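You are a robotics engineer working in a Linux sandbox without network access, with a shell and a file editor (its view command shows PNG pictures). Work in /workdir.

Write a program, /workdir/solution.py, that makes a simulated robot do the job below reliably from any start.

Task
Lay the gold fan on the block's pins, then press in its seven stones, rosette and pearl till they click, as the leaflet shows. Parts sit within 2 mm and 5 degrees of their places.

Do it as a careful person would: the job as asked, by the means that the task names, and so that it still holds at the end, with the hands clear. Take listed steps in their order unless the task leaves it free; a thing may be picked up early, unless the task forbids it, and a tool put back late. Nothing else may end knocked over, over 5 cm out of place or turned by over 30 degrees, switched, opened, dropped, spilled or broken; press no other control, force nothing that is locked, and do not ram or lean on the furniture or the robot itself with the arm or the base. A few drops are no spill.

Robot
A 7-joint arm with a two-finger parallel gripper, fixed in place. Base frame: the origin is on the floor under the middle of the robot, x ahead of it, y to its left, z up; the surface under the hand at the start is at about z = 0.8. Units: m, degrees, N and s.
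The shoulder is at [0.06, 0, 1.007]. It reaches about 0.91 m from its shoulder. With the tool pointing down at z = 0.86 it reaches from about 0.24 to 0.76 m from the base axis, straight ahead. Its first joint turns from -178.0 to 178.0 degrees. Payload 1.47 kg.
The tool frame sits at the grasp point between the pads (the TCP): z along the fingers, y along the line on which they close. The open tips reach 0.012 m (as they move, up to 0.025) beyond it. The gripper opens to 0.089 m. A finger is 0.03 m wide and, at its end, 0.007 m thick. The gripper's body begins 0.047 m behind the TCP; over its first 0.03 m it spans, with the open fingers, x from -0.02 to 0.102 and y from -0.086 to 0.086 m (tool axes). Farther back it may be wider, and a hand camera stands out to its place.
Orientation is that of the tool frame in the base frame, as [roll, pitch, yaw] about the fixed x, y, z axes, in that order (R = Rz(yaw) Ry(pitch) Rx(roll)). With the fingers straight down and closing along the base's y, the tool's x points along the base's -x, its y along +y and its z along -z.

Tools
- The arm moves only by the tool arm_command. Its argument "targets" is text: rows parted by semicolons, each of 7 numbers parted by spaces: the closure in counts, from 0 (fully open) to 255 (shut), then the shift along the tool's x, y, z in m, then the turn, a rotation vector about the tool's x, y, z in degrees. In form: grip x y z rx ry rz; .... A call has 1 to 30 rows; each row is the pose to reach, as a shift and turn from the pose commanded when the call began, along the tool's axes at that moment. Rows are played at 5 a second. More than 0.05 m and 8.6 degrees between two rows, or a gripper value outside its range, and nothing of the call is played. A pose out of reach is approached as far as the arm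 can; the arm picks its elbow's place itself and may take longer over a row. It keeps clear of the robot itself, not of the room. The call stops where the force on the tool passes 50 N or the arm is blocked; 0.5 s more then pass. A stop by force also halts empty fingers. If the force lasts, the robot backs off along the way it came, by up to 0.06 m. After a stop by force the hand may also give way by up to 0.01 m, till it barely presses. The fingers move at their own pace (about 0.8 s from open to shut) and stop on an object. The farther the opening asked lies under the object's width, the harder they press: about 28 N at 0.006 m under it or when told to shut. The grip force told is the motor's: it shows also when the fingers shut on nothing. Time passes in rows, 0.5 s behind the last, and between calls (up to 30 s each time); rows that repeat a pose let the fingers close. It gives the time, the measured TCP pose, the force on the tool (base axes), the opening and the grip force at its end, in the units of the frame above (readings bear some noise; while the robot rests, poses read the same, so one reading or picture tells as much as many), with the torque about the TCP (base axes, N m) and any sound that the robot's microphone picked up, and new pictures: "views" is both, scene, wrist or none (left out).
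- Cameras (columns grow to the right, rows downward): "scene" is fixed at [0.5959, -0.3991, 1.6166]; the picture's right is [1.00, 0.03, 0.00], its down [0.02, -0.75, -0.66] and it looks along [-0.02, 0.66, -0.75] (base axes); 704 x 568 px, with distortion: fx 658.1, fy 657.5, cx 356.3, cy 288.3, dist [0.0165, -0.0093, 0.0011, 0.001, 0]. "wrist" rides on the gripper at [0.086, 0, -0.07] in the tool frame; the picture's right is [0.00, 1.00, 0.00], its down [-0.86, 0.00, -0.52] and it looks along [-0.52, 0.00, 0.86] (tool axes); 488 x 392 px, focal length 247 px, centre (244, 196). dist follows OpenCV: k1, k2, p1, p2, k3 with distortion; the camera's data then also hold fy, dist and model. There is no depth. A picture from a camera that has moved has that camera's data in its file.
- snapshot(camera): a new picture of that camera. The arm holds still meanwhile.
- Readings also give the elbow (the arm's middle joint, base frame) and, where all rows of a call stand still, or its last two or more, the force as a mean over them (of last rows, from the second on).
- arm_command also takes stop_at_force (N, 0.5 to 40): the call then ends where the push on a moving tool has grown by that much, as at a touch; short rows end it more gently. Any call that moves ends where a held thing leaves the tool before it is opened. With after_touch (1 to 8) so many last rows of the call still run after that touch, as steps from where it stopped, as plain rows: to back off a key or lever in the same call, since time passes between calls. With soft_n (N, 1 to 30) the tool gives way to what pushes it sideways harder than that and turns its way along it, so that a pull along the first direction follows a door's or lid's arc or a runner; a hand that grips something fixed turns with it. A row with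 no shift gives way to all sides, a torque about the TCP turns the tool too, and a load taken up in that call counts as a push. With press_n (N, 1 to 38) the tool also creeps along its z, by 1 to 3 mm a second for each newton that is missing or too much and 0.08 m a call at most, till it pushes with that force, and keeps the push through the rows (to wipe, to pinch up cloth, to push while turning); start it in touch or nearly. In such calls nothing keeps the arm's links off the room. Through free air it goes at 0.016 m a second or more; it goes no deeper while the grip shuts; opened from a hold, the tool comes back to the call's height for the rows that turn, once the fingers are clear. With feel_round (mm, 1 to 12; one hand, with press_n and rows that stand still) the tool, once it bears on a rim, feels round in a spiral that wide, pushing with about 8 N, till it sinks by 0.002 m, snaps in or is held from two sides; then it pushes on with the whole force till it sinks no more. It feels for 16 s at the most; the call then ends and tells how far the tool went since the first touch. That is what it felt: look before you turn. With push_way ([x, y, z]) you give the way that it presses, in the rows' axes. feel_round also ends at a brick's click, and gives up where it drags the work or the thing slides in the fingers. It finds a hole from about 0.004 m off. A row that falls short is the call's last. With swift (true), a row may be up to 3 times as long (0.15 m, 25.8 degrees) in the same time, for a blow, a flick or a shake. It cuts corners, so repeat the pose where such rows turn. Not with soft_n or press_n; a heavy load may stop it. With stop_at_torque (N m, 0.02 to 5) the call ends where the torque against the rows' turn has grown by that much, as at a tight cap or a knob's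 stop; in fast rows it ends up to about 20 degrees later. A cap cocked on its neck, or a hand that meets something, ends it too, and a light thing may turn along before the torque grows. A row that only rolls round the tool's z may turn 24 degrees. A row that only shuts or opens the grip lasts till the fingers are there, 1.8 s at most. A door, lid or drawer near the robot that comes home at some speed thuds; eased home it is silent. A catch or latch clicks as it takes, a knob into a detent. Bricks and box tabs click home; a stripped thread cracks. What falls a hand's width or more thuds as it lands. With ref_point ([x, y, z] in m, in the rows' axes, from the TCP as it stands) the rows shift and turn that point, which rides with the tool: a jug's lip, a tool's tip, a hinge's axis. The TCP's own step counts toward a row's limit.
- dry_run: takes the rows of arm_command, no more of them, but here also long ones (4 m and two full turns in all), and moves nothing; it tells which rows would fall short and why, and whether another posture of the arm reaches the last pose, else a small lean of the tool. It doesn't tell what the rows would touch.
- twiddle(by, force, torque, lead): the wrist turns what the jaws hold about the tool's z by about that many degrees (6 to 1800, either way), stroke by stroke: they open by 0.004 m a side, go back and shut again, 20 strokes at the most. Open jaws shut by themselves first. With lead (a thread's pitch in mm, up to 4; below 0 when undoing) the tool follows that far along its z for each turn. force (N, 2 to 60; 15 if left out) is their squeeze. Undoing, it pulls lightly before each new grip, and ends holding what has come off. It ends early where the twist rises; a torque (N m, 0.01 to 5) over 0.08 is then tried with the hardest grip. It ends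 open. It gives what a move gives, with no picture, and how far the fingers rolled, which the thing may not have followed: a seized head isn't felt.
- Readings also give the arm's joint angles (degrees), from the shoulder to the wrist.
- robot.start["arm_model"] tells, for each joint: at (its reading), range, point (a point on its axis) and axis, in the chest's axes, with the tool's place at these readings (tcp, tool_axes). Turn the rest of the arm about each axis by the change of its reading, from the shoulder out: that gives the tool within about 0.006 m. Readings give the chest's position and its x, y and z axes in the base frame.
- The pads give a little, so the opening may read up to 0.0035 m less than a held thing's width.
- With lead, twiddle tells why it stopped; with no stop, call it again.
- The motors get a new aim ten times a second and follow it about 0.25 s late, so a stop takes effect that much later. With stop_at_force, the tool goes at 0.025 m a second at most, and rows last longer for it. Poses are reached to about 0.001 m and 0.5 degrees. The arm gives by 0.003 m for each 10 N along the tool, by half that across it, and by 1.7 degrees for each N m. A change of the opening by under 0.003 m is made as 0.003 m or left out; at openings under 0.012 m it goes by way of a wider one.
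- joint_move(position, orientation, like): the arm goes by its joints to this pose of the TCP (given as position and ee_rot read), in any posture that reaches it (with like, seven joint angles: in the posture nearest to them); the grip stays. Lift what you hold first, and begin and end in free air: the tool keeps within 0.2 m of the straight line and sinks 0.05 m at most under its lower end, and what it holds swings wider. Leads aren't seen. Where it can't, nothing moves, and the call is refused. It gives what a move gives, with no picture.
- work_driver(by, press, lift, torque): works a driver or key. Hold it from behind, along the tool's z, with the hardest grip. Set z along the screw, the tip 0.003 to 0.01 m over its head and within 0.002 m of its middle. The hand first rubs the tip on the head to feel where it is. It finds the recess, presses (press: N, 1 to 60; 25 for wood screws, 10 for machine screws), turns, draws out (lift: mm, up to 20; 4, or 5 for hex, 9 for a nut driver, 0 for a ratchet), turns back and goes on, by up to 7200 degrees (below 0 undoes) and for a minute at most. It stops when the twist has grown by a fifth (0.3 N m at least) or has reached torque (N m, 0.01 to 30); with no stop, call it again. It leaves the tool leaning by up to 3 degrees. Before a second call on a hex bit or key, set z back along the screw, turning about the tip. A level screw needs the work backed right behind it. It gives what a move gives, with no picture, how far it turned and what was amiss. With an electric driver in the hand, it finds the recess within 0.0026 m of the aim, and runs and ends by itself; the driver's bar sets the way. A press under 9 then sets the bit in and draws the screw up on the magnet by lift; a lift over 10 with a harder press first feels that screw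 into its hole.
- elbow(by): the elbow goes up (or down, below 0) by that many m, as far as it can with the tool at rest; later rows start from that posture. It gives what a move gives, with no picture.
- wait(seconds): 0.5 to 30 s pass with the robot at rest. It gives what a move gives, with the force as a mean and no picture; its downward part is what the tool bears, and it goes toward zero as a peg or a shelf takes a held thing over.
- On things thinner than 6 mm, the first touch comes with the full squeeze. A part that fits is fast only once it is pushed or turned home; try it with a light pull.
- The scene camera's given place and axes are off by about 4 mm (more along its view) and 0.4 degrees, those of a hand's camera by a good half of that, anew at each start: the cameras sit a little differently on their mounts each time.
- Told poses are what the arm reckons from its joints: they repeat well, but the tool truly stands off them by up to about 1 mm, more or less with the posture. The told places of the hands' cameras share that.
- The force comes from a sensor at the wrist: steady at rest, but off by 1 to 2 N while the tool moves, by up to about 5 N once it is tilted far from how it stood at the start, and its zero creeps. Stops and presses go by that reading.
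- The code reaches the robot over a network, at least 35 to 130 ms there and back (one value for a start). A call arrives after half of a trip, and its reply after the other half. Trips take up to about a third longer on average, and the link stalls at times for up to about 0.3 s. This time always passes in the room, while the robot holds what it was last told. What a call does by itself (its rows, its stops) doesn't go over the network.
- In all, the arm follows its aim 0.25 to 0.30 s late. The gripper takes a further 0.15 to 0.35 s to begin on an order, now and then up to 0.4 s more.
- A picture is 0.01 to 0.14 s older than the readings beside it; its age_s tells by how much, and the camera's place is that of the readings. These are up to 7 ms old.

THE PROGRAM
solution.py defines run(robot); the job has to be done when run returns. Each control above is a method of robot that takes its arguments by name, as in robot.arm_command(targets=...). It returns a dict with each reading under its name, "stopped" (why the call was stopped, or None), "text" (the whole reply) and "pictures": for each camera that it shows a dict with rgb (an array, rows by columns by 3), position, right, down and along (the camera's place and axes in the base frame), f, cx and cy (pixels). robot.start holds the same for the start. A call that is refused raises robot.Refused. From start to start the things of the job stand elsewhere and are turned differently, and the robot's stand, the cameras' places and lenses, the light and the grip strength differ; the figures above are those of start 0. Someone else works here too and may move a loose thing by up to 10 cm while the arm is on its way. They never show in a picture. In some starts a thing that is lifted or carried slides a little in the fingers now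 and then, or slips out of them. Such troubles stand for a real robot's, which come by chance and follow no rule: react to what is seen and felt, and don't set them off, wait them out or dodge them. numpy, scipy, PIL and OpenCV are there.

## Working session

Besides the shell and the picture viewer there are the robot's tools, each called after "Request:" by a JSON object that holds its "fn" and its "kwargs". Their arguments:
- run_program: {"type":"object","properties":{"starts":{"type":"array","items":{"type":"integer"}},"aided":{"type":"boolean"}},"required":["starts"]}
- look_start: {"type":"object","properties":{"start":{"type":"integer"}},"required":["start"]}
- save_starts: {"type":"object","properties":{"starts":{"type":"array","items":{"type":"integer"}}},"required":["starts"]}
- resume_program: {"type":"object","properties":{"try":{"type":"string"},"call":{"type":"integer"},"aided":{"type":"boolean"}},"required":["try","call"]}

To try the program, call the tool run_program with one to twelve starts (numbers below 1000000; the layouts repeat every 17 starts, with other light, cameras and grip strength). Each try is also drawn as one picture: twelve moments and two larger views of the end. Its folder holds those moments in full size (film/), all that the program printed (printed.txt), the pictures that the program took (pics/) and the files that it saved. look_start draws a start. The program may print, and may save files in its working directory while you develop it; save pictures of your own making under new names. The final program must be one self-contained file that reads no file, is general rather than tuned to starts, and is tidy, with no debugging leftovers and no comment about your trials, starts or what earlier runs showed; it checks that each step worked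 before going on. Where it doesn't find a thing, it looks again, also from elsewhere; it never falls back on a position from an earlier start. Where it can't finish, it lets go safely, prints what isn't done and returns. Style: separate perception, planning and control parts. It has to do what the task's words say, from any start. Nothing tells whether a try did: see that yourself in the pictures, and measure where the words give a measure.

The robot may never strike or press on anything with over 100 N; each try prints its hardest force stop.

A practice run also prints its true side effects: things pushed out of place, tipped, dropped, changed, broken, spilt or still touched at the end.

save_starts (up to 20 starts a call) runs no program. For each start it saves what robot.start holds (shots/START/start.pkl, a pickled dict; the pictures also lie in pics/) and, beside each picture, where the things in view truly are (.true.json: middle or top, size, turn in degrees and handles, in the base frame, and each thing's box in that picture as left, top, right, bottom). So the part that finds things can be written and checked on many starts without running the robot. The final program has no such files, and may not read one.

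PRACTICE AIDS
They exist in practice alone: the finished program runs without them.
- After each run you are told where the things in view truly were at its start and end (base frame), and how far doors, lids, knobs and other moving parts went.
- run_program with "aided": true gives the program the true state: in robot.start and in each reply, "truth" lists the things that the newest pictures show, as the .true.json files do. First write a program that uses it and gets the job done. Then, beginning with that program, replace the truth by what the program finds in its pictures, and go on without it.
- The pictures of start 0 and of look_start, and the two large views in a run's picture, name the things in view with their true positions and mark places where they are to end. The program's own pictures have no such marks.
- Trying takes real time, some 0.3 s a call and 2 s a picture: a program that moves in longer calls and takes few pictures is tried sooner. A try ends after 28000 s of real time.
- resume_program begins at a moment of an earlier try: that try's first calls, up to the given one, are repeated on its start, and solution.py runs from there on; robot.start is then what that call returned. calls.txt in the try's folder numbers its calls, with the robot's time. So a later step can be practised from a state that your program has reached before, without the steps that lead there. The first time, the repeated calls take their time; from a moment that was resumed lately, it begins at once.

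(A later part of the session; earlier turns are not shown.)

```bash
cd /workdir; cat src/2_perception.py
```

```text
# =============================================================================
# Perception
# =============================================================================

class View:
    """One picture, white-balanced, with the camera that took it."""

    def __init__(self, picture, opening=None, mount_error=Pose()):
        left, _, right = np.linalg.svd(np.c_[picture["right"], picture["down"], picture["along"]])
        self.told = Pose(picture["position"], left @ right)
        self.camera = self.told @ mount_error
        self.tool = self.told @ CAMERA_MOUNT.inverse()
        self.opening = opening
        self.focal = np.array([picture["f"], picture.get("fy", picture["f"])])
        self.centre = np.array([picture["cx"], picture["cy"]])
        self.radial = np.asarray(picture.get("dist", (0, 0)))[:2]

        rgb = cv2.GaussianBlur(np.asarray(picture["rgb"], np.float32), (0, 0), 0.5)
        self.shape = rgb.shape[:2]
        smooth = cv2.GaussianBlur(rgb, (0, 0), 0.7)
        ratios = np.log(smooth[..., ::2] + 8) - np.log(smooth[..., 1:2] + 8)
        cast = self._colour_cast(ratios[(smooth[..., 1] > 50) & (smooth[..., 1] < 220)][::7])
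        ratios -= cast
        self.hue = np.degrees(np.arctan2(ratios[..., 1], ratios[..., 0]))
        self.saturation = np.linalg.norm(ratios, axis=2)
        self.chroma = (rgb[..., ::2] + 8) * np.exp(-cast) - (rgb[..., 1:2] + 8)
        self.light = rgb.mean(axis=2)

    @staticmethod
    def _colour_cast(ratios):
        """The commonest near-grey colour is taken to be grey."""
        cast = np.zeros(2, np.float32)
        for reach in (0.2, 0.12, 0.07):
            near = ratios[np.linalg.norm(ratios - cast, axis=1) < reach]
            if len(near):
                cast = np.median(near, axis=0)
        return cast

    def _distortion(self, plane):
        square = np.minimum((plane ** 2).sum(axis=-1, keepdims=True), 1.0)
        return 1 + self.radial[0] * square + self.radial[1] * square ** 2

    def project(self, points, camera=None):
        inside = (camera or self.camera).local(points)
        plane = inside[..., :2] / np.maximum(inside[..., 2:], 5 * MM)
        return plane * self._distortion(plane) * self.focal + self.centre

    def on_level(self, pixels, z):
        """Where the pixels' rays meet the height z."""
        plane = (np.asarray(pixels) - self.centre) / self.focal
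        plane = plane / self._distortion(plane)
        rays = np.concatenate([plane, np.ones_like(plane[..., :1])], -1) @ self.camera.axes.T
        length = (z - self.camera.position[2]) / np.minimum(rays[..., 2:], -1e-3)
        return self.camera.position + rays * length

    def silhouette(self, solids, scale=1, grow=0):
        """The mask that convex solids (in the base frame) cover."""
        mask = np.zeros(np.multiply(self.shape, scale), np.uint8)
        for solid in solids:
            corners = np.clip(self.project(solid) * scale - 0.5, -2e4, 2e4)
            cv2.fillConvexPoly(mask, cv2.convexHull(np.round(corners * 16).astype(np.int32)), 1, shift=4)
        return cv2.dilate(mask, np.ones((2 * grow + 1,) * 2, np.uint8)) if grow else mask

    def hidden(self, solids=(), grow=2):
        """The mask of what the fingers and the given solids cover."""
        hand = [] if self.opening is None else finger_boxes(self.opening) + link_boxes(self.opening)
        return self.silhouette([self.tool(piece) for piece in hand] + list(solids), grow=grow)

    def coloured(self, hue, saturation, spread=22):
        return ((np.abs(wrap(self.hue - hue)) < spread) & (self.saturation > saturation[0])
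                & (self.saturation < saturation[1])).astype(np.uint8)

    def sample(self, image, pixels, order=1, outside=0.0):
        return map_coordinates(image, [pixels[..., 1] - 0.5, pixels[..., 0] - 0.5],
                               order=order, cval=outside)

    def from_above(self, image, frame, half_size, step, outside=0.0):
        """The image as it lies on the frame's x-y plane (columns along x, rows along y)."""
        xs, ys = (np.arange(-round(h / step), round(h / step) + 1) * step for h in half_size)
        grid = np.stack([*np.meshgrid(xs, ys), np.zeros((len(ys), len(xs)))], -1)
        return self.sample(image.astype(np.float32), self.project(frame(grid)), outside=outside)


# --- Fitting a known shape to its edges --------------------------------------

@dataclass
class Edges:
    """Points of a shape's outline, with the edge found for each in a view."""
    points: np.ndarray
    pixels: np.ndarray
    normals: np.ndarray
    sought: int

    def misfit(self, view, pose, camera=None):
        return ((view.project(pose(self.points), camera) - self.pixels) * self.normals).sum(axis=1)


@dataclass
class Fit:
    pose: Pose
    support: float   # the share of the visible outline that lies on an edge
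    count: int       # and how many points that is
    edges: list


def outline(view, solids, pose, spacing=1.5):
    """Evenly spaced points (in the shape's frame) of its outline, their pixels and normals."""
    points, normals = [], []
    for solid in solids:
        pixels = view.project(pose(solid))
        ring = cv2.convexHull(pixels.astype(np.float32), returnPoints=False)[:, 0]
        ring = np.append(ring, ring[0])
        sides = np.diff(pixels[ring], axis=0)
        run = np.r_[0, np.cumsum(np.linalg.norm(sides, axis=1))]
        marks = np.arange(spacing / 2, run[-1], max(spacing, run[-1] / 600))
        side = np.searchsorted(run, marks) - 1
        share = ((marks - run[side]) / (run[side + 1] - run[side]))[:, None]
        points.append(solid[ring[side]] * (1 - share) + solid[ring[side + 1]] * share)
        normals.append(unit(sides[side][:, ::-1] * (1, -1)))
    points, normals = np.vstack(points), np.vstack(normals)
    pixels = view.project(pose(points))
    keep = np.ones(len(points), bool)
    if len(solids) > 1:
        body = view.silhouette([pose(solid) for solid in solids], scale=4)
        for beyond in (0.45, 2.5):
            keep &= view.sample(body, (pixels + beyond * normals) * 4, order=0) == 0
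    return points[keep], pixels[keep], normals[keep]


def find_edges(view, solids, pose, look, hidden, reach, lowest):
    """Search across the outline for where the shape's look ends.

    look is a hue, or "dark" or "bright". Outline points under the height lowest are
    left out: the foot of a shiny wall mirrors the ground and has no clear edge.
    """
    points, pixels, normals = outline(view, solids, pose)
    keep = points[:, 2] >= lowest
    for beyond in (-2, 0, 2):
        keep &= view.sample(hidden, pixels + beyond * normals, order=0, outside=1) == 0
    points, pixels, normals = points[keep], pixels[keep], normals[keep]
    steps = np.arange(-reach - 0.75, reach + 0.76, 0.25)
    across = pixels[:, None] + steps[:, None] * normals[:, None]
    if isinstance(look, str):
        profile = view.sample(view.light, across, order=3) * (1 if look == "bright" else -1)
    else:
        colours = np.stack([view.sample(view.chroma[..., c], across, order=3) for c in (0, 1)], -1)
        own = np.array([np.cos(np.radians(look)), np.sin(np.radians(look))])
        strength = np.maximum((colours[:, :len(steps) // 2] @ own).max(axis=1, initial=0), 8)
        contrast = unit(strength[:, None] * own - colours[:, -4:].mean(axis=1))
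        profile = (colours * contrast[:, None]).sum(axis=2)
    fall = profile[:, :-4] - profile[:, 4:]
    peak = np.clip(fall.argmax(axis=1), 1, fall.shape[1] - 2)
    before, top, after = (fall[np.arange(len(peak)), peak + k] for k in (-1, 0, 1))
    offset = steps[peak + 2] + 0.125 * (before - after) / np.minimum(before - 2 * top + after, -1e-6)
    found = (top > 2.5) & (top >= before) & (top >= after)
    return Edges(points[found], (pixels + offset[:, None] * normals)[found], normals[found], len(points))


def fit_shape(views, solids, guess, look, freedom, reaches=(6, 4, 2.5, 2), behind=(), lowest=-1.0):
    """Move a shape from its guess until its outline lies on the views' edges.

    freedom says how far the guess may be off along (mm) and about (degrees) the
    shape's own axes; behind lists solids that may hide it.
    """
    scale = np.multiply(freedom, (MM, MM, MM, 1, 1, 1))
    masks = [view.hidden(behind) for view in views]
    change = np.zeros(6)
    for reach in reaches:
        edges = [find_edges(view, solids, guess.varied(change * scale), look, mask, reach, lowest)
                 for view, mask in zip(views, masks)]

        def misfit(trial):
            pose = guess.varied(trial * scale)
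            return np.concatenate([found.misfit(view, pose) for view, found in zip(views, edges)])

        for tolerance in (reach / 2, reach / 4, reach / 6, reach / 6):
            errors = misfit(change)
            slopes = np.stack([misfit(change + step) - errors for step in 0.01 * np.eye(6)], 1) / 0.01
            weighted = slopes / (1 + (errors[:, None] / tolerance) ** 2)
            change -= np.linalg.solve(weighted.T @ slopes + np.eye(6), weighted.T @ errors + change)
    count = int((np.abs(misfit(change)) < 0.7).sum())
    sought = sum(found.sought for found in edges)
    return Fit(guess.varied(change * scale), count / max(sought, 1), count, edges)


def fit_fan(views, guess, freedom, behind=(), reaches=(8, 5, 3, 2, 2)):
    return fit_shape(views, FAN.solids, guess, GOLD_HUE, freedom, reaches, behind, lowest=3.4 * MM)


def fit_block(views, guess, freedom, behind=()):
    return fit_shape(views, [BLOCK], guess, "dark", freedom, (12, 7, 4, 2, 2), behind, lowest=-0.8 * MM)


def calibrate_mount(views, fits, table_z):
    """The hand camera's error on its mount, from views of the fan lying still.

    Also gives the fan's pose and the largest shift that any view needs to agree.
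    """
    mount_scale = np.array([2 * MM] * 3 + [0.25] * 3)
    fan_scale = np.array([10 * MM, 10 * MM, 0.05 * MM, 0.05, 0.05, 5])
    arm_scale = np.array([0.3 * MM] * 3 + [0.05] * 3)
    middle = np.mean([fit.pose.position for fit in fits], axis=0)
    fan = Pose.flat((*middle[:2], table_z), fits[0].pose.yaw)
    if np.mean([fit.pose.tilt for fit in fits]) > 1:
        fan_scale[2:5] = 3 * MM, 3, 3

    def unpack(values):
        return (Pose().varied(values[:6] * mount_scale), fan.varied(values[6:12] * fan_scale),
                values[12:].reshape(-1, 6) * arm_scale)

    def misfit(values):
        mount, pose, slacks = unpack(values)
        return np.concatenate([fit.edges[0].misfit(view, pose.varied(slack), view.told @ mount)
                               for view, fit, slack in zip(views, fits, slacks)] + [0.3 * values])

    values = least_squares(misfit, np.zeros(12 + 6 * len(views))).x
    mount, pose, slacks = unpack(least_squares(misfit, values, loss="soft_l1", f_scale=0.3).x)
    return mount, pose, float(np.linalg.norm(slacks[:, :3], axis=1).max())


# --- Finding things ------------------------------------------------------------

def patches(mask, smallest):
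    """The outer contours of a mask's patches, in pixel coordinates."""
    contours, _ = cv2.findContours(mask, cv2.RETR_EXTERNAL, cv2.CHAIN_APPROX_NONE)
    return [c[:, 0].astype(np.float32) + 0.5 for c in contours if cv2.contourArea(c) >= smallest]


def overlap(first, second):
    """Intersection over union of two point sets' convex hulls."""
    first, second = (cv2.convexHull(np.float32(points)) for points in (first, second))
    shared = cv2.intersectConvexConvex(first, second)[0]
    return shared / max(cv2.contourArea(first) + cv2.contourArea(second) - shared, 1e-6)


def hull_centre(pixels):
    moments = cv2.moments(cv2.convexHull(np.float32(pixels)))
    return np.array([moments["m10"], moments["m01"]]) / max(moments["m00"], 1e-6)


def centred_on(view, solid, pixel, pose):
    """The pose, slid level until the solid's silhouette is centred on the pixel."""
    z = pose(solid)[:, 2].mean()
    pose = pose.shifted(view.on_level(pixel, z) - pose(solid).mean(axis=0))
    for _ in range(2):
        pose = pose.shifted(view.on_level(pixel, z) - view.on_level(hull_centre(view.project(pose(solid))), z))
    return pose


def spot_blocks(view, table_z):
    """(score, pose) of each brown patch that is shaped like the block; either end may be the front."""
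    mask = cv2.morphologyEx(view.coloured(-32, (0.11, 0.9), 26), cv2.MORPH_OPEN, np.ones((3, 3), np.uint8))
    found = []
    for patch in patches(mask, 400):
        ground = view.on_level(patch, table_z + BLOCK_HEIGHT / 2)
        _, (width, depth), angle = cv2.minAreaRect(np.float32(ground[:, :2] / MM))
        pose = Pose.flat((0, 0, table_z + BLOCK_HEIGHT), angle if width > depth else angle + 90)
        pose = centred_on(view, BLOCK, hull_centre(patch), pose)
        score = overlap(patch, view.project(pose(BLOCK)))
        if score > 0.72:
            found.append((score, pose))
    return found


def pins_to_front(view, block):
    """The block's pose, turned end for end if its pins show at the other side."""
    middle = BLOCK.mean(axis=0) * (1, 1, 0)
    other = block @ Pose.flat(2 * middle, 180)

    def roughness(pose):
        spots = [view.from_above(np.log(view.light + 8), pose.shifted(pose.axes @ (pin + UP * PIN_HEIGHT / 2)),
                                 (6 * MM, 6 * MM), 0.5 * MM) for pin in PINS]
        return min(spot.std() for spot in spots)

    return max((block, other), key=roughness)


def spot_fan(view, z, behind=()):
    """(score, pose) of the best match of the fan's outline to the gold in a view."""
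    step, half = 2 * MM, 50
    mask = view.coloured(FAN.hue, FAN.saturation) & (1 - view.hidden(behind))
    template = np.zeros((2 * half + 1,) * 2, np.float32)
    for solid in FAN.solids:
        cv2.fillConvexPoly(template, cv2.convexHull(np.round(solid[:, :2] / step + half).astype(np.int32)), 1)
    best = (0.0, None)
    for patch in patches(mask, 150):
        ground = view.on_level(patch, z + PLATE_TOP)
        if not 3000 < cv2.contourArea(np.float32(ground[:, :2] / MM)) < 14000:
            continue
        frame = Pose(ground.mean(axis=0))
        gold = view.from_above(mask, frame, (0.15, 0.15), step)
        for yaw in range(0, 360, 3):
            turned = cv2.warpAffine(template, cv2.getRotationMatrix2D((half, half), -yaw, 1), template.shape)
            shared = cv2.matchTemplate(gold, turned, cv2.TM_CCORR)
            _, most, _, place = cv2.minMaxLoc(shared)
            score = most / (gold.sum() + turned.sum() - most)
            if score > best[0]:
                shift = (np.array(place) + half - len(gold) // 2) * step
                best = (score, Pose.flat((*(frame.position[:2] + shift), z), yaw))
    return best


def match_outline(views, frame, half_size, segments, yaws):
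    """Where a bright flat shape lies on the frame's plane: (score, pose).

    segments are (start, end, weight) of its edges, which have the bright side on their left.
    """
    step, total, seen = 2 * MM, 0, 0
    for view in views:
        light = view.from_above(np.where(view.hidden(), np.nan, np.log(view.light + 8)),
                                frame, half_size, step, outside=np.nan)
        slope = np.stack(np.gradient(cv2.GaussianBlur(light, (7, 7), 1.2))[::-1], -1)
        slope /= np.maximum(np.linalg.norm(slope, axis=2, keepdims=True), 0.06)
        total, seen = total + np.nan_to_num(slope), seen + np.isfinite(slope)
    slope = np.float32(total / np.maximum(seen, 1))
    half = int(max(np.linalg.norm(end) for segment in segments for end in segment[:2]) / step) + 2
    best = (0.0, None)
    for yaw in yaws:
        kernel, length = np.zeros((2 * half + 1, 2 * half + 1, 2), np.float32), 0
        for start, end, weight in segments:
            count = int(np.linalg.norm(np.subtract(end, start)) / step)
            line = np.linspace(start, end, count) @ turn(0, 0, yaw)[:2, :2].T
            columns, rows = np.round(line / step).astype(int).T + half
            np.add.at(kernel, (rows, columns), weight * unit(line[-1] - line[0])[::-1] * (-1, 1))
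            length += count * (weight > 0)
        score = sum(cv2.filter2D(slope[..., c], -1, kernel[..., c], borderType=cv2.BORDER_CONSTANT)
                    for c in (0, 1)) / length
        _, most, _, place = cv2.minMaxLoc(score)
        if most > best[0]:
            shift = (np.array(place) - np.array(score.shape[::-1]) // 2) * step
            best = (most, frame @ Pose.flat((*shift, 0), yaw))
    return best


def find_leaflet(views, block):
    """The leaflet stands beside the block; its white foot is a straight edge on the table."""
    half, past = LEAFLET[:, 0].max(), 0.04
    foot = [((-half, 0), (half, 0), 1), ((-half - past, 0), (-half, 0), -1), ((half, 0), (half + past, 0), -1)]
    frame = block @ Pose(BLOCK.mean(axis=0) * (1, 1, 0) - UP * BLOCK_HEIGHT)
    score, pose = match_outline(views, frame, (0.7, 0.13), foot, np.arange(-20, 20.1, 0.5))
    return pose if score > 0.3 else None


def find_mat(views, block):
    corners = [(-0.13, -0.06), (0.13, -0.06), (0.13, 0.06), (-0.13, 0.06)]
    sides = [(corners[k - 1], corners[k], 1) for k in range(4)]
    frame = block.shifted(UP * (MAT_HEIGHT - BLOCK_HEIGHT))
    score, pose = match_outline(views, frame, (0.6, 0.3), sides, np.arange(-30, 30.1, 1.5))
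    if score < 0.4:
        return None
    return fit_shape(views, [MAT], pose, "bright", (5, 5, 0, 0, 0, 2), (4, 2.5, 2), lowest=-0.1 * MM).pose


def spot_small(view, kind, surface_of, behind=()):
    """(score, pose) of each patch that looks like a part of this kind standing on something.

    surface_of(view, pixel, height) gives the level of what stands under a pixel.
    """
    mask = view.coloured(kind.hue, kind.saturation, 28 if kind is PEARL else 22)
    hidden = view.hidden(behind, grow=0)
    if kind is PEARL:
        mask &= view.light > np.median(view.light[hidden == 0]) * 0.8
        mask = cv2.morphologyEx(mask, cv2.MORPH_OPEN, np.ones((3, 3), np.uint8))
    mask = cv2.morphologyEx(mask & (1 - hidden), cv2.MORPH_CLOSE, np.ones((3, 3), np.uint8))
    solid, found = kind.solids[0], []
    for patch in patches(mask, 14):
        pixel = hull_centre(patch)
        level = surface_of(view, pixel, solid[:, 2].mean())
        pose = centred_on(view, solid, pixel, Pose((0, 0, level)))
        expected = view.project(pose(solid))
        score = overlap(pixel + (patch - pixel) + 0.5 * unit(patch - pixel), expected)
        around = pixel + (expected[::5] - pixel) * (3 if kind is ROSETTE else 2)
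        plain = (view.sample(view.saturation, around, order=0) < 0.25).mean()
        if score > 0.5 and (plain > 0.4 or level > NOMINAL_TABLE_Z + BLOCK_HEIGHT / 2):
            found.append((score, pose))
    return found


def petal_yaw(view, rosette):
    """The rosette's turn, such that its x axis passes between two petals."""
    angle = np.radians(np.arange(0, 360, 1.5))
    hidden, light = view.hidden(), np.log(view.light + 8)
    radius = (15.6 - 0.9 * np.cos(12 * angle)) * MM
    rim = np.c_[radius * np.cos(angle), radius * np.sin(angle), np.full(len(angle), 6 * MM)]

    def edge_strength(yaw):
        pixels = view.project(Pose.flat(rosette.position, yaw)(rim))
        across = 0.7 * unit(np.roll(pixels, 1, 0) - np.roll(pixels, -1, 0))[:, ::-1] * (1, -1)
        step = view.sample(light, pixels + across) - view.sample(light, pixels - across)
        return (np.tanh(np.abs(step) / 0.15) * (view.sample(hidden, pixels, order=0, outside=1) == 0)).sum()

    yaws = np.arange(0, 30, 2.5)
    wave = sum(edge_strength(yaw) * np.exp(12j * np.radians(yaw)) for yaw in yaws)
    return float(np.degrees(np.angle(wave)) / 12)
```

```bash
cd /workdir; cat dev/base.py dev/load.py dev/t.py dev/mont.py; cat shots/0/pics/000_scene.true.json 2>/dev/null | head -100; ls shots/0 shots/0/pics
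```

```text
import numpy as np, cv2, pickle, time
from scipy.spatial.transform import Rotation as Rot

def Rof(r): return Rot.from_euler('xyz', r['ee_rot'], degrees=True).as_matrix()
def down(yaw, tilt=0):
    """tool x points along yaw (deg); tilt about tool y"""
    a=np.radians(yaw); x=np.array([np.cos(a),np.sin(a),0]); z=np.array([0,0,-1.]); y=np.cross(z,x)
    return np.c_[x,y,z]@Rot.from_euler('y',tilt,degrees=True).as_matrix()
class Arm:
    def __init__(s, robot):
        s.robot=robot; s.r=robot.start; s.grip=0; s.log=[]
    @property
    def p(s): return np.array(s.r['position'],float)
    @property
    def R(s): return Rof(s.r)
    def rows(s,p,R,grip,step=0.04,ang=8,hold=0):
        R0=s.R; d=R0.T@(np.array(p)-s.p); w=Rot.from_matrix(R0.T@R).as_rotvec(degrees=True)
        n=int(max(1,np.ceil(np.linalg.norm(d)/step),np.ceil(np.linalg.norm(w)/ang)))
        ks=list(range(1,n+1))+[n]*hold
        return ';'.join('%d %.5f %.5f %.5f %.3f %.3f %.3f'%(grip,*(d*k/n),*(w*k/n)) for k in ks)
    def go(s,p,R=None,grip=None,step=0.04,ang=8,hold=0,**kw):
        if grip is not None: s.grip=grip
        if R is None: R=s.R
        s.r=s.robot.arm_command(targets=s.rows(p,R,s.grip,step,ang,hold),**kw)
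        return s.r
    def snap(s,tag='',cam='wrist'):
        r=s.robot.snapshot(camera=cam)
        s.log.append(dict(tag=tag,pic=r['pictures'][cam],r={k:v for k,v in s.r.items() if k!='pictures'},truth=r.get('truth')))
        return r['pictures'][cam]
    def save(s,name='log.pkl'): pickle.dump(s.log,open(name,'wb'))

from scipy.optimize import least_squares
class Kin:
    def __init__(s,start):
        m=start['arm_model']; s.at=np.array(m['at']); s.pt=np.array(m['point'])+np.array(start['chest position']); s.ax=np.array(m['axis']); s.ax/=np.linalg.norm(s.ax,axis=1)[:,None]
        s.tcp=np.array(m['tcp'])+np.array(start['chest position']); s.R0=np.array(m['tool_axes']).T; s.rng=np.array(m['range'])
    def fk(s,q):
        R=np.eye(3); t=np.zeros(3)
        Rs=Rot.from_rotvec(s.ax*np.radians(np.array(q)-s.at)[:,None]).as_matrix()
        for i in range(7):
            t=t+R@(s.pt[i]-Rs[i]@s.pt[i]); R=R@Rs[i]
        return R@s.tcp+t,R@s.R0
    def ik(s,p,R):
        az=np.degrees(np.arctan2(p[1]-s.pt[0][1],p[0]-s.pt[0][0])); psi=np.degrees(np.arctan2(R[1,0],R[0,0]))
        q0=np.array([az,20,0,80,0,70,(az-psi+180)%360-180]); q0=np.clip(q0,s.rng[:,0]+1,s.rng[:,1]-1)
        def res(q):
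            a,B=s.fk(q); return np.r_[(a-p)*1000,Rot.from_matrix(B.T@R).as_rotvec(degrees=True)*3,q[2]*0.02]
        o=least_squares(res,q0,bounds=(s.rng[:,0],s.rng[:,1])); return o.x,np.linalg.norm(o.fun[:6])
def jmove(a,k,p,R):
    q,e=k.ik(np.array(p),R)
    a.r=a.robot.joint_move(position=[float(x) for x in p],orientation=[float(x) for x in Rot.from_matrix(R).as_euler('xyz',degrees=True)],like=[float(x) for x in q])
    return a.r
import glob,pickle,json,sys,numpy as np,cv2
sys.path.insert(0,'/workdir/dev')
from mont import mont
np.set_printoptions(suppress=True,linewidth=200,precision=2)
exec(''.join(open(f).read() for f in sorted(glob.glob('/workdir/src/[1-9]_*.py'))))
from load import *
import time
for i in range(17):
    d=pickle.load(open(f'../shots/{i}/start.pkl','rb')); t0=time.time()
    vs=[View(d['pictures']['scene']),View(d['pictures']['wrist'],0.089)]
    T={}
    for cam in('scene','wrist'):
        for t in json.load(open(f'../shots/{i}/pics/000_{cam}.true.json'))['things']: T[(t['name'],*t['centre'])]=t
    bl=[spot_blocks(v,.8) for v in vs]; print('==',i,[[(round(s,2),np.round(p(BLOCK.mean(0))[:2]*1000),round(wrap(p.yaw,180))) for s,p in b] for b in bl])
    al=sorted(sum(bl,[]),key=lambda x:-x[0])
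    if not al: continue
    b=al[0][1]
    if b.axes[0,0]<0: b=b@Pose.flat(2*BLOCK.mean(0)*(1,1,0),180)
    lf=find_leaflet(vs,b); m=find_mat(vs,b); f=lambda p:None if p is None else (np.round(b.local(p.position)[:2]*1000),round(p.yaw,1))
    bh=[lf(LEAFLET)] if lf else []
    fs=[spot_fan(v,.8,bh) for v in vs]; ft=[t for t in T.values() if t['name'].startswith('fan')][0]
    s='  leaflet %s mat %s fan %s'%(f(lf),f(m),[(round(float(s),2),p and round(wrap(p.yaw-ft['yaw'])),p and round(np.linalg.norm(p([0,.025,0])[:2]-ft['centre'][:2])*1000)) for s,p in fs])
    for v in vs:
        ok=0;bad=[];got=set()
        for k in SMALL_KINDS:
            for sc,p in spot_small(v,k,lambda *a:.801,bh):
                e=min([(np.linalg.norm(p.position[:2]-t['centre'][:2]),key) for key,t in T.items() if t['name']==k.name]+[(9,0)])
                if e[0]<.015: got.add(e[1])
                else: bad.append((k.name,round(sc,2),np.round(b.local(p.position)[:2]*1000)))
        s+='\n    miss %s bad %s'%([k[0][:3] for k in T if k not in got and k[0] in [x.name for x in SMALL_KINDS]],bad)
    print(s,round(time.time()-t0,1))
import sys,cv2,numpy as np
def mont(ims,cols,scale=1,out='/workdir/z.png',labels=None):
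    ims=[cv2.resize(i,None,fx=scale,fy=scale,interpolation=cv2.INTER_CUBIC) if scale!=1 else i.copy() for i in ims]
    h=max(i.shape[0] for i in ims); w=max(i.shape[1] for i in ims)
    rows=-(-len(ims)//cols); M=np.zeros((rows*h,cols*w,3),np.uint8)
    for k,i in enumerate(ims):
        i=np.ascontiguousarray(i)
        if labels: cv2.putText(i,str(labels[k]),(3,14),0,0.5,(0,255,255),1)
        M[k//cols*h:k//cols*h+i.shape[0],k%cols*w:k%cols*w+i.shape[1]]=i
    cv2.imwrite(out,M)
if __name__=='__main__':
    mont([cv2.imread(f) for f in sys.argv[4:]],int(sys.argv[2]),float(sys.argv[3]),sys.argv[1],[f.split('/')[-1] for f in sys.argv[4:]])
{"time_s": 0.0, "things": [{"name": "fan setting", "centre": [0.453, 0.337, 0.807], "size": [0.13, 0.078, 0.014], "yaw": 142.0, "tilt": 0, "foot_top_z": [0.8, 0.814], "box": [253, 249, 323, 299]}, {"name": "green stone", "centre": [0.533, 0.274, 0.807], "size": [0.013, 0.013, 0.014], "yaw": 145.0, "tilt": 0, "foot_top_z": [0.8, 0.814], "box": [322, 301, 330, 312]}, {"name": "blue stone", "centre": [0.71, 0.008, 0.809], "size": [0.015, 0.015, 0.015], "yaw": 30.0, "tilt": 16, "foot_top_z": [0.799, 0.819], "box": [440, 454, 453, 467]}, {"name": "purple stone", "centre": [0.526, 0.164, 0.808], "size": [0.017, 0.017, 0.015], "yaw": 24.0, "tilt": 0, "foot_top_z": [0.8, 0.815], "box": [311, 355, 323, 368]}, {"name": "red stone", "centre": [0.547, 0.24, 0.808], "size": [0.019, 0.019, 0.016], "yaw": 131.0, "tilt": 0, "foot_top_z": [0.8, 0.816], "box": [328, 317, 340, 330]}, {"name": "purple stone", "centre": [0.668, 0.07, 0.811], "size": [0.017, 0.017, 0.015], "yaw": 106.0, "tilt": 0, "foot_top_z": [0.803, 0.818], "box": [407, 411, 420, 426]}, {"name": "blue stone", "centre": [0.702, 0.145, 0.81], "size": [0.015, 0.015, 0.015], "yaw": 46.0, "tilt":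 0, "foot_top_z": [0.803, 0.818], "box": [429, 368, 441, 381]}, {"name": "green stone", "centre": [0.734, -0.03, 0.807], "size": [0.013, 0.013, 0.014], "yaw": -108.0, "tilt": 0, "foot_top_z": [0.8, 0.814], "box": [462, 482, 472, 495]}, {"name": "rosette", "centre": [0.727, 0.081, 0.809], "size": [0.032, 0.032, 0.012], "yaw": 105.0, "tilt": 0, "foot_top_z": [0.803, 0.815], "box": [443, 402, 467, 424]}, {"name": "pearl", "centre": [0.663, 0.16, 0.81], "size": [0.014, 0.014, 0.013], "yaw": -28.0, "tilt": 0, "foot_top_z": [0.803, 0.816], "box": [404, 360, 414, 372]}]}shots/0:
pics
start.pkl

shots/0/pics:
000_scene.json
000_scene.png
000_scene.true.json
000_wrist.json
000_wrist.png
000_wrist.true.json
```

```bash
cd /workdir; python3 dev/mont.py z.png 2 1 start0/pics/000_scene.png start0/pics/000_wrist.png; ls runs/*/pics | head -60; python3 - <<'E'
import pickle,json,numpy as np
for i in range(17):
    T={}
    for cam in('scene','wrist'):
        for t in json.load(open(f'/workdir/shots/{i}/pics/000_{cam}.true.json'))['things']: T[(t['name'],*t['centre'])]=t
    d=pickle.load(open(f'/workdir/shots/{i}/start.pkl','rb'))
    print(i,'tcp',d['position'],d['ee_rot'][2],' '.join('%s(%d,%d%s)'%(t['name'][:3],t['centre'][0]*1000,t['centre'][1]*1000,',t%d'%t['tilt'] if t['tilt'] else '') for t in T.values()))
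E
```

```text
runs/002_start0/pics:
000_scene.json
000_scene.png
000_wrist.json
000_wrist.png
002_wrist.json
002_wrist.png
004_wrist.json
004_wrist.png
007_wrist.json
007_wrist.png
009_wrist.json
009_wrist.png
011_wrist.json
011_wrist.png
013_wrist.json
013_wrist.png
017_wrist.json
017_wrist.png
019_wrist.json
019_wrist.png
024_wrist.json
024_wrist.png
026_wrist.json
026_wrist.png
028_wrist.json
028_wrist.png
031_wrist.json
031_wrist.png
033_wrist.json
033_wrist.png
035_wrist.json
035_wrist.png
038_wrist.json
038_wrist.png
040_wrist.json
040_wrist.png

runs/003_start0/pics:
000_scene.json
000_scene.png
000_wrist.json
000_wrist.png
003_wrist.json
003_wrist.png
005_wrist.json
005_wrist.png
008_wrist.json
008_wrist.png
010_wrist.json
010_wrist.png
012_wrist.json
012_wrist.png
015_wrist.json
015_wrist.png
017_wrist.json
017_wrist.png
019_wrist.json
019_wrist.png
022_wrist.json
0 tcp [0.403, 0.2765, 1.085] 180.0 fan(453,337) gre(533,274) blu(710,8,t16) pur(526,164) red(547,240) pur(668,70) blu(702,145) gre(734,-30) ros(727,81) pea(663,160)
1 tcp [0.3815, 0.3737, 1.081] -180.0 fan(431,565) gre(695,33) blu(434,338) pur(695,220) red(746,56) pur(681,269) blu(527,354) gre(624,294) ros(810,69) pea(607,260) pou(209,706) cla(276,749)
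2 tcp [0.1139, 0.4264, 1.0592] 179.9 fan(327,510) gre(535,321) blu(555,352) pur(683,100) red(742,94) pur(539,181) blu(714,135) gre(444,418) ros(390,369) pea(509,249) pou(138,777) mou(-3,760) cla(205,820)
3 tcp [0.0918, 0.3782, 1.051] 180.0 fan(347,493) gre(450,301) blu(779,104) pur(577,268) red(669,219) pur(515,367) blu(485,393) gre(404,397) ros(561,321) pea(542,193) mou(32,725) pou(173,742)
4 tcp [0.2675, 0.4211, 1.0547] -180.0 fan(354,511) gre(588,361) blu(493,422) pur(528,392) red(414,351) pur(576,288) blu(317,411) gre(500,224) ros(554,184) pea(724,219)
5 tcp [0.3767, -0.108, 1.0865] -180.0 fan(338,485) gre(583,253) blu(737,117) pur(483,410) red(578,179) pur(812,104) blu(447,316) gre(756,27) ros(635,228) pea(750,204)
6 tcp [0.2169, 0.2981, 1.1056] 180.0 fan(311,358) gre(520,220) blu(587,216,t19) pur(456,300) red(578,156) pur(569,43) blu(716,9) gre(405,317) ros(437,131) pea(669,73)
7 tcp [0.3768, 0.1075, 1.1422] 179.9 fan(258,365) gre(440,208) blu(398,195) pur(704,27) red(620,36) pur(393,296) blu(528,54) gre(398,254) ros(475,160) pea(559,125) lea(724,193)
8 tcp [0.417, 0.1556, 1.0513] 179.9 fan(314,535) gre(584,115) blu(428,300) pur(421,351) red(606,147) pur(479,247) blu(625,186) gre(460,319) ros(535,210) pea(453,151) lea(724,264)
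9 tcp [0.3985, 0.2242, 1.0851] 180.0 fan(328,338) gre(624,62) blu(353,521) pur(592,116) red(283,275,t9) pur(550,175) blu(662,30) gre(432,340) ros(534,248) pea(643,170) lea(724,264)
10 tcp [0.4015, 0.3523, 1.0744] -180.0 fan(366,399) gre(451,213) blu(661,55) pur(664,212,t15) red(511,148) pur(463,331) blu(718,87) gre(520,279) ros(473,254) pea(571,199) lea(759,300)
11 tcp [0.4161, 0.0307, 1.0603] -180.0 fan(301,459) gre(572,217) blu(677,134) pur(569,86) red(538,250) pur(458,284) blu(623,92) gre(414,358) ros(528,146) pea(507,274)
12 tcp [0.3918, -0.0053, 1.0691] -180.0 fan(266,232) gre(515,-1) pur(582,-42) red(530,137) pur(489,400) blu(437,76) gre(653,-4) ros(710,-24) pea(692,19) lea(718,198)
13 tcp [0.3624, -0.0013, 1.0831] -179.9 fan(341,481) gre(519,316) blu(408,302) pur(553,286) red(698,139) pur(632,139) blu(657,223) gre(452,367) ros(522,209) pea(404,360,t16)
14 tcp [0.2764, 0.3556, 1.1481] 180.0 fan(285,336) gre(518,123) blu(744,-20) pur(658,-10) red(484,47) pur(533,7) blu(591,42) gre(374,292) ros(471,229,t7) pea(582,-53) pou(103,600) cla(170,643)
15 tcp [0.1021, 0.4778, 1.1429] 180.0 fan(282,428) gre(590,97) blu(365,218) pur(638,124) red(420,323) pur(621,179) blu(421,174) gre(509,277) ros(353,338) pea(469,268) pou(32,742) cla(99,785) mou(-109,725)
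16 tcp [0.3005, 0.3636, 1.1499] 179.9 fan(232,404) gre(480,181) blu(433,120,t16) pur(620,12) red(618,72) pur(375,294) blu(527,80) gre(468,253) ros(427,201) pea(426,264)
```

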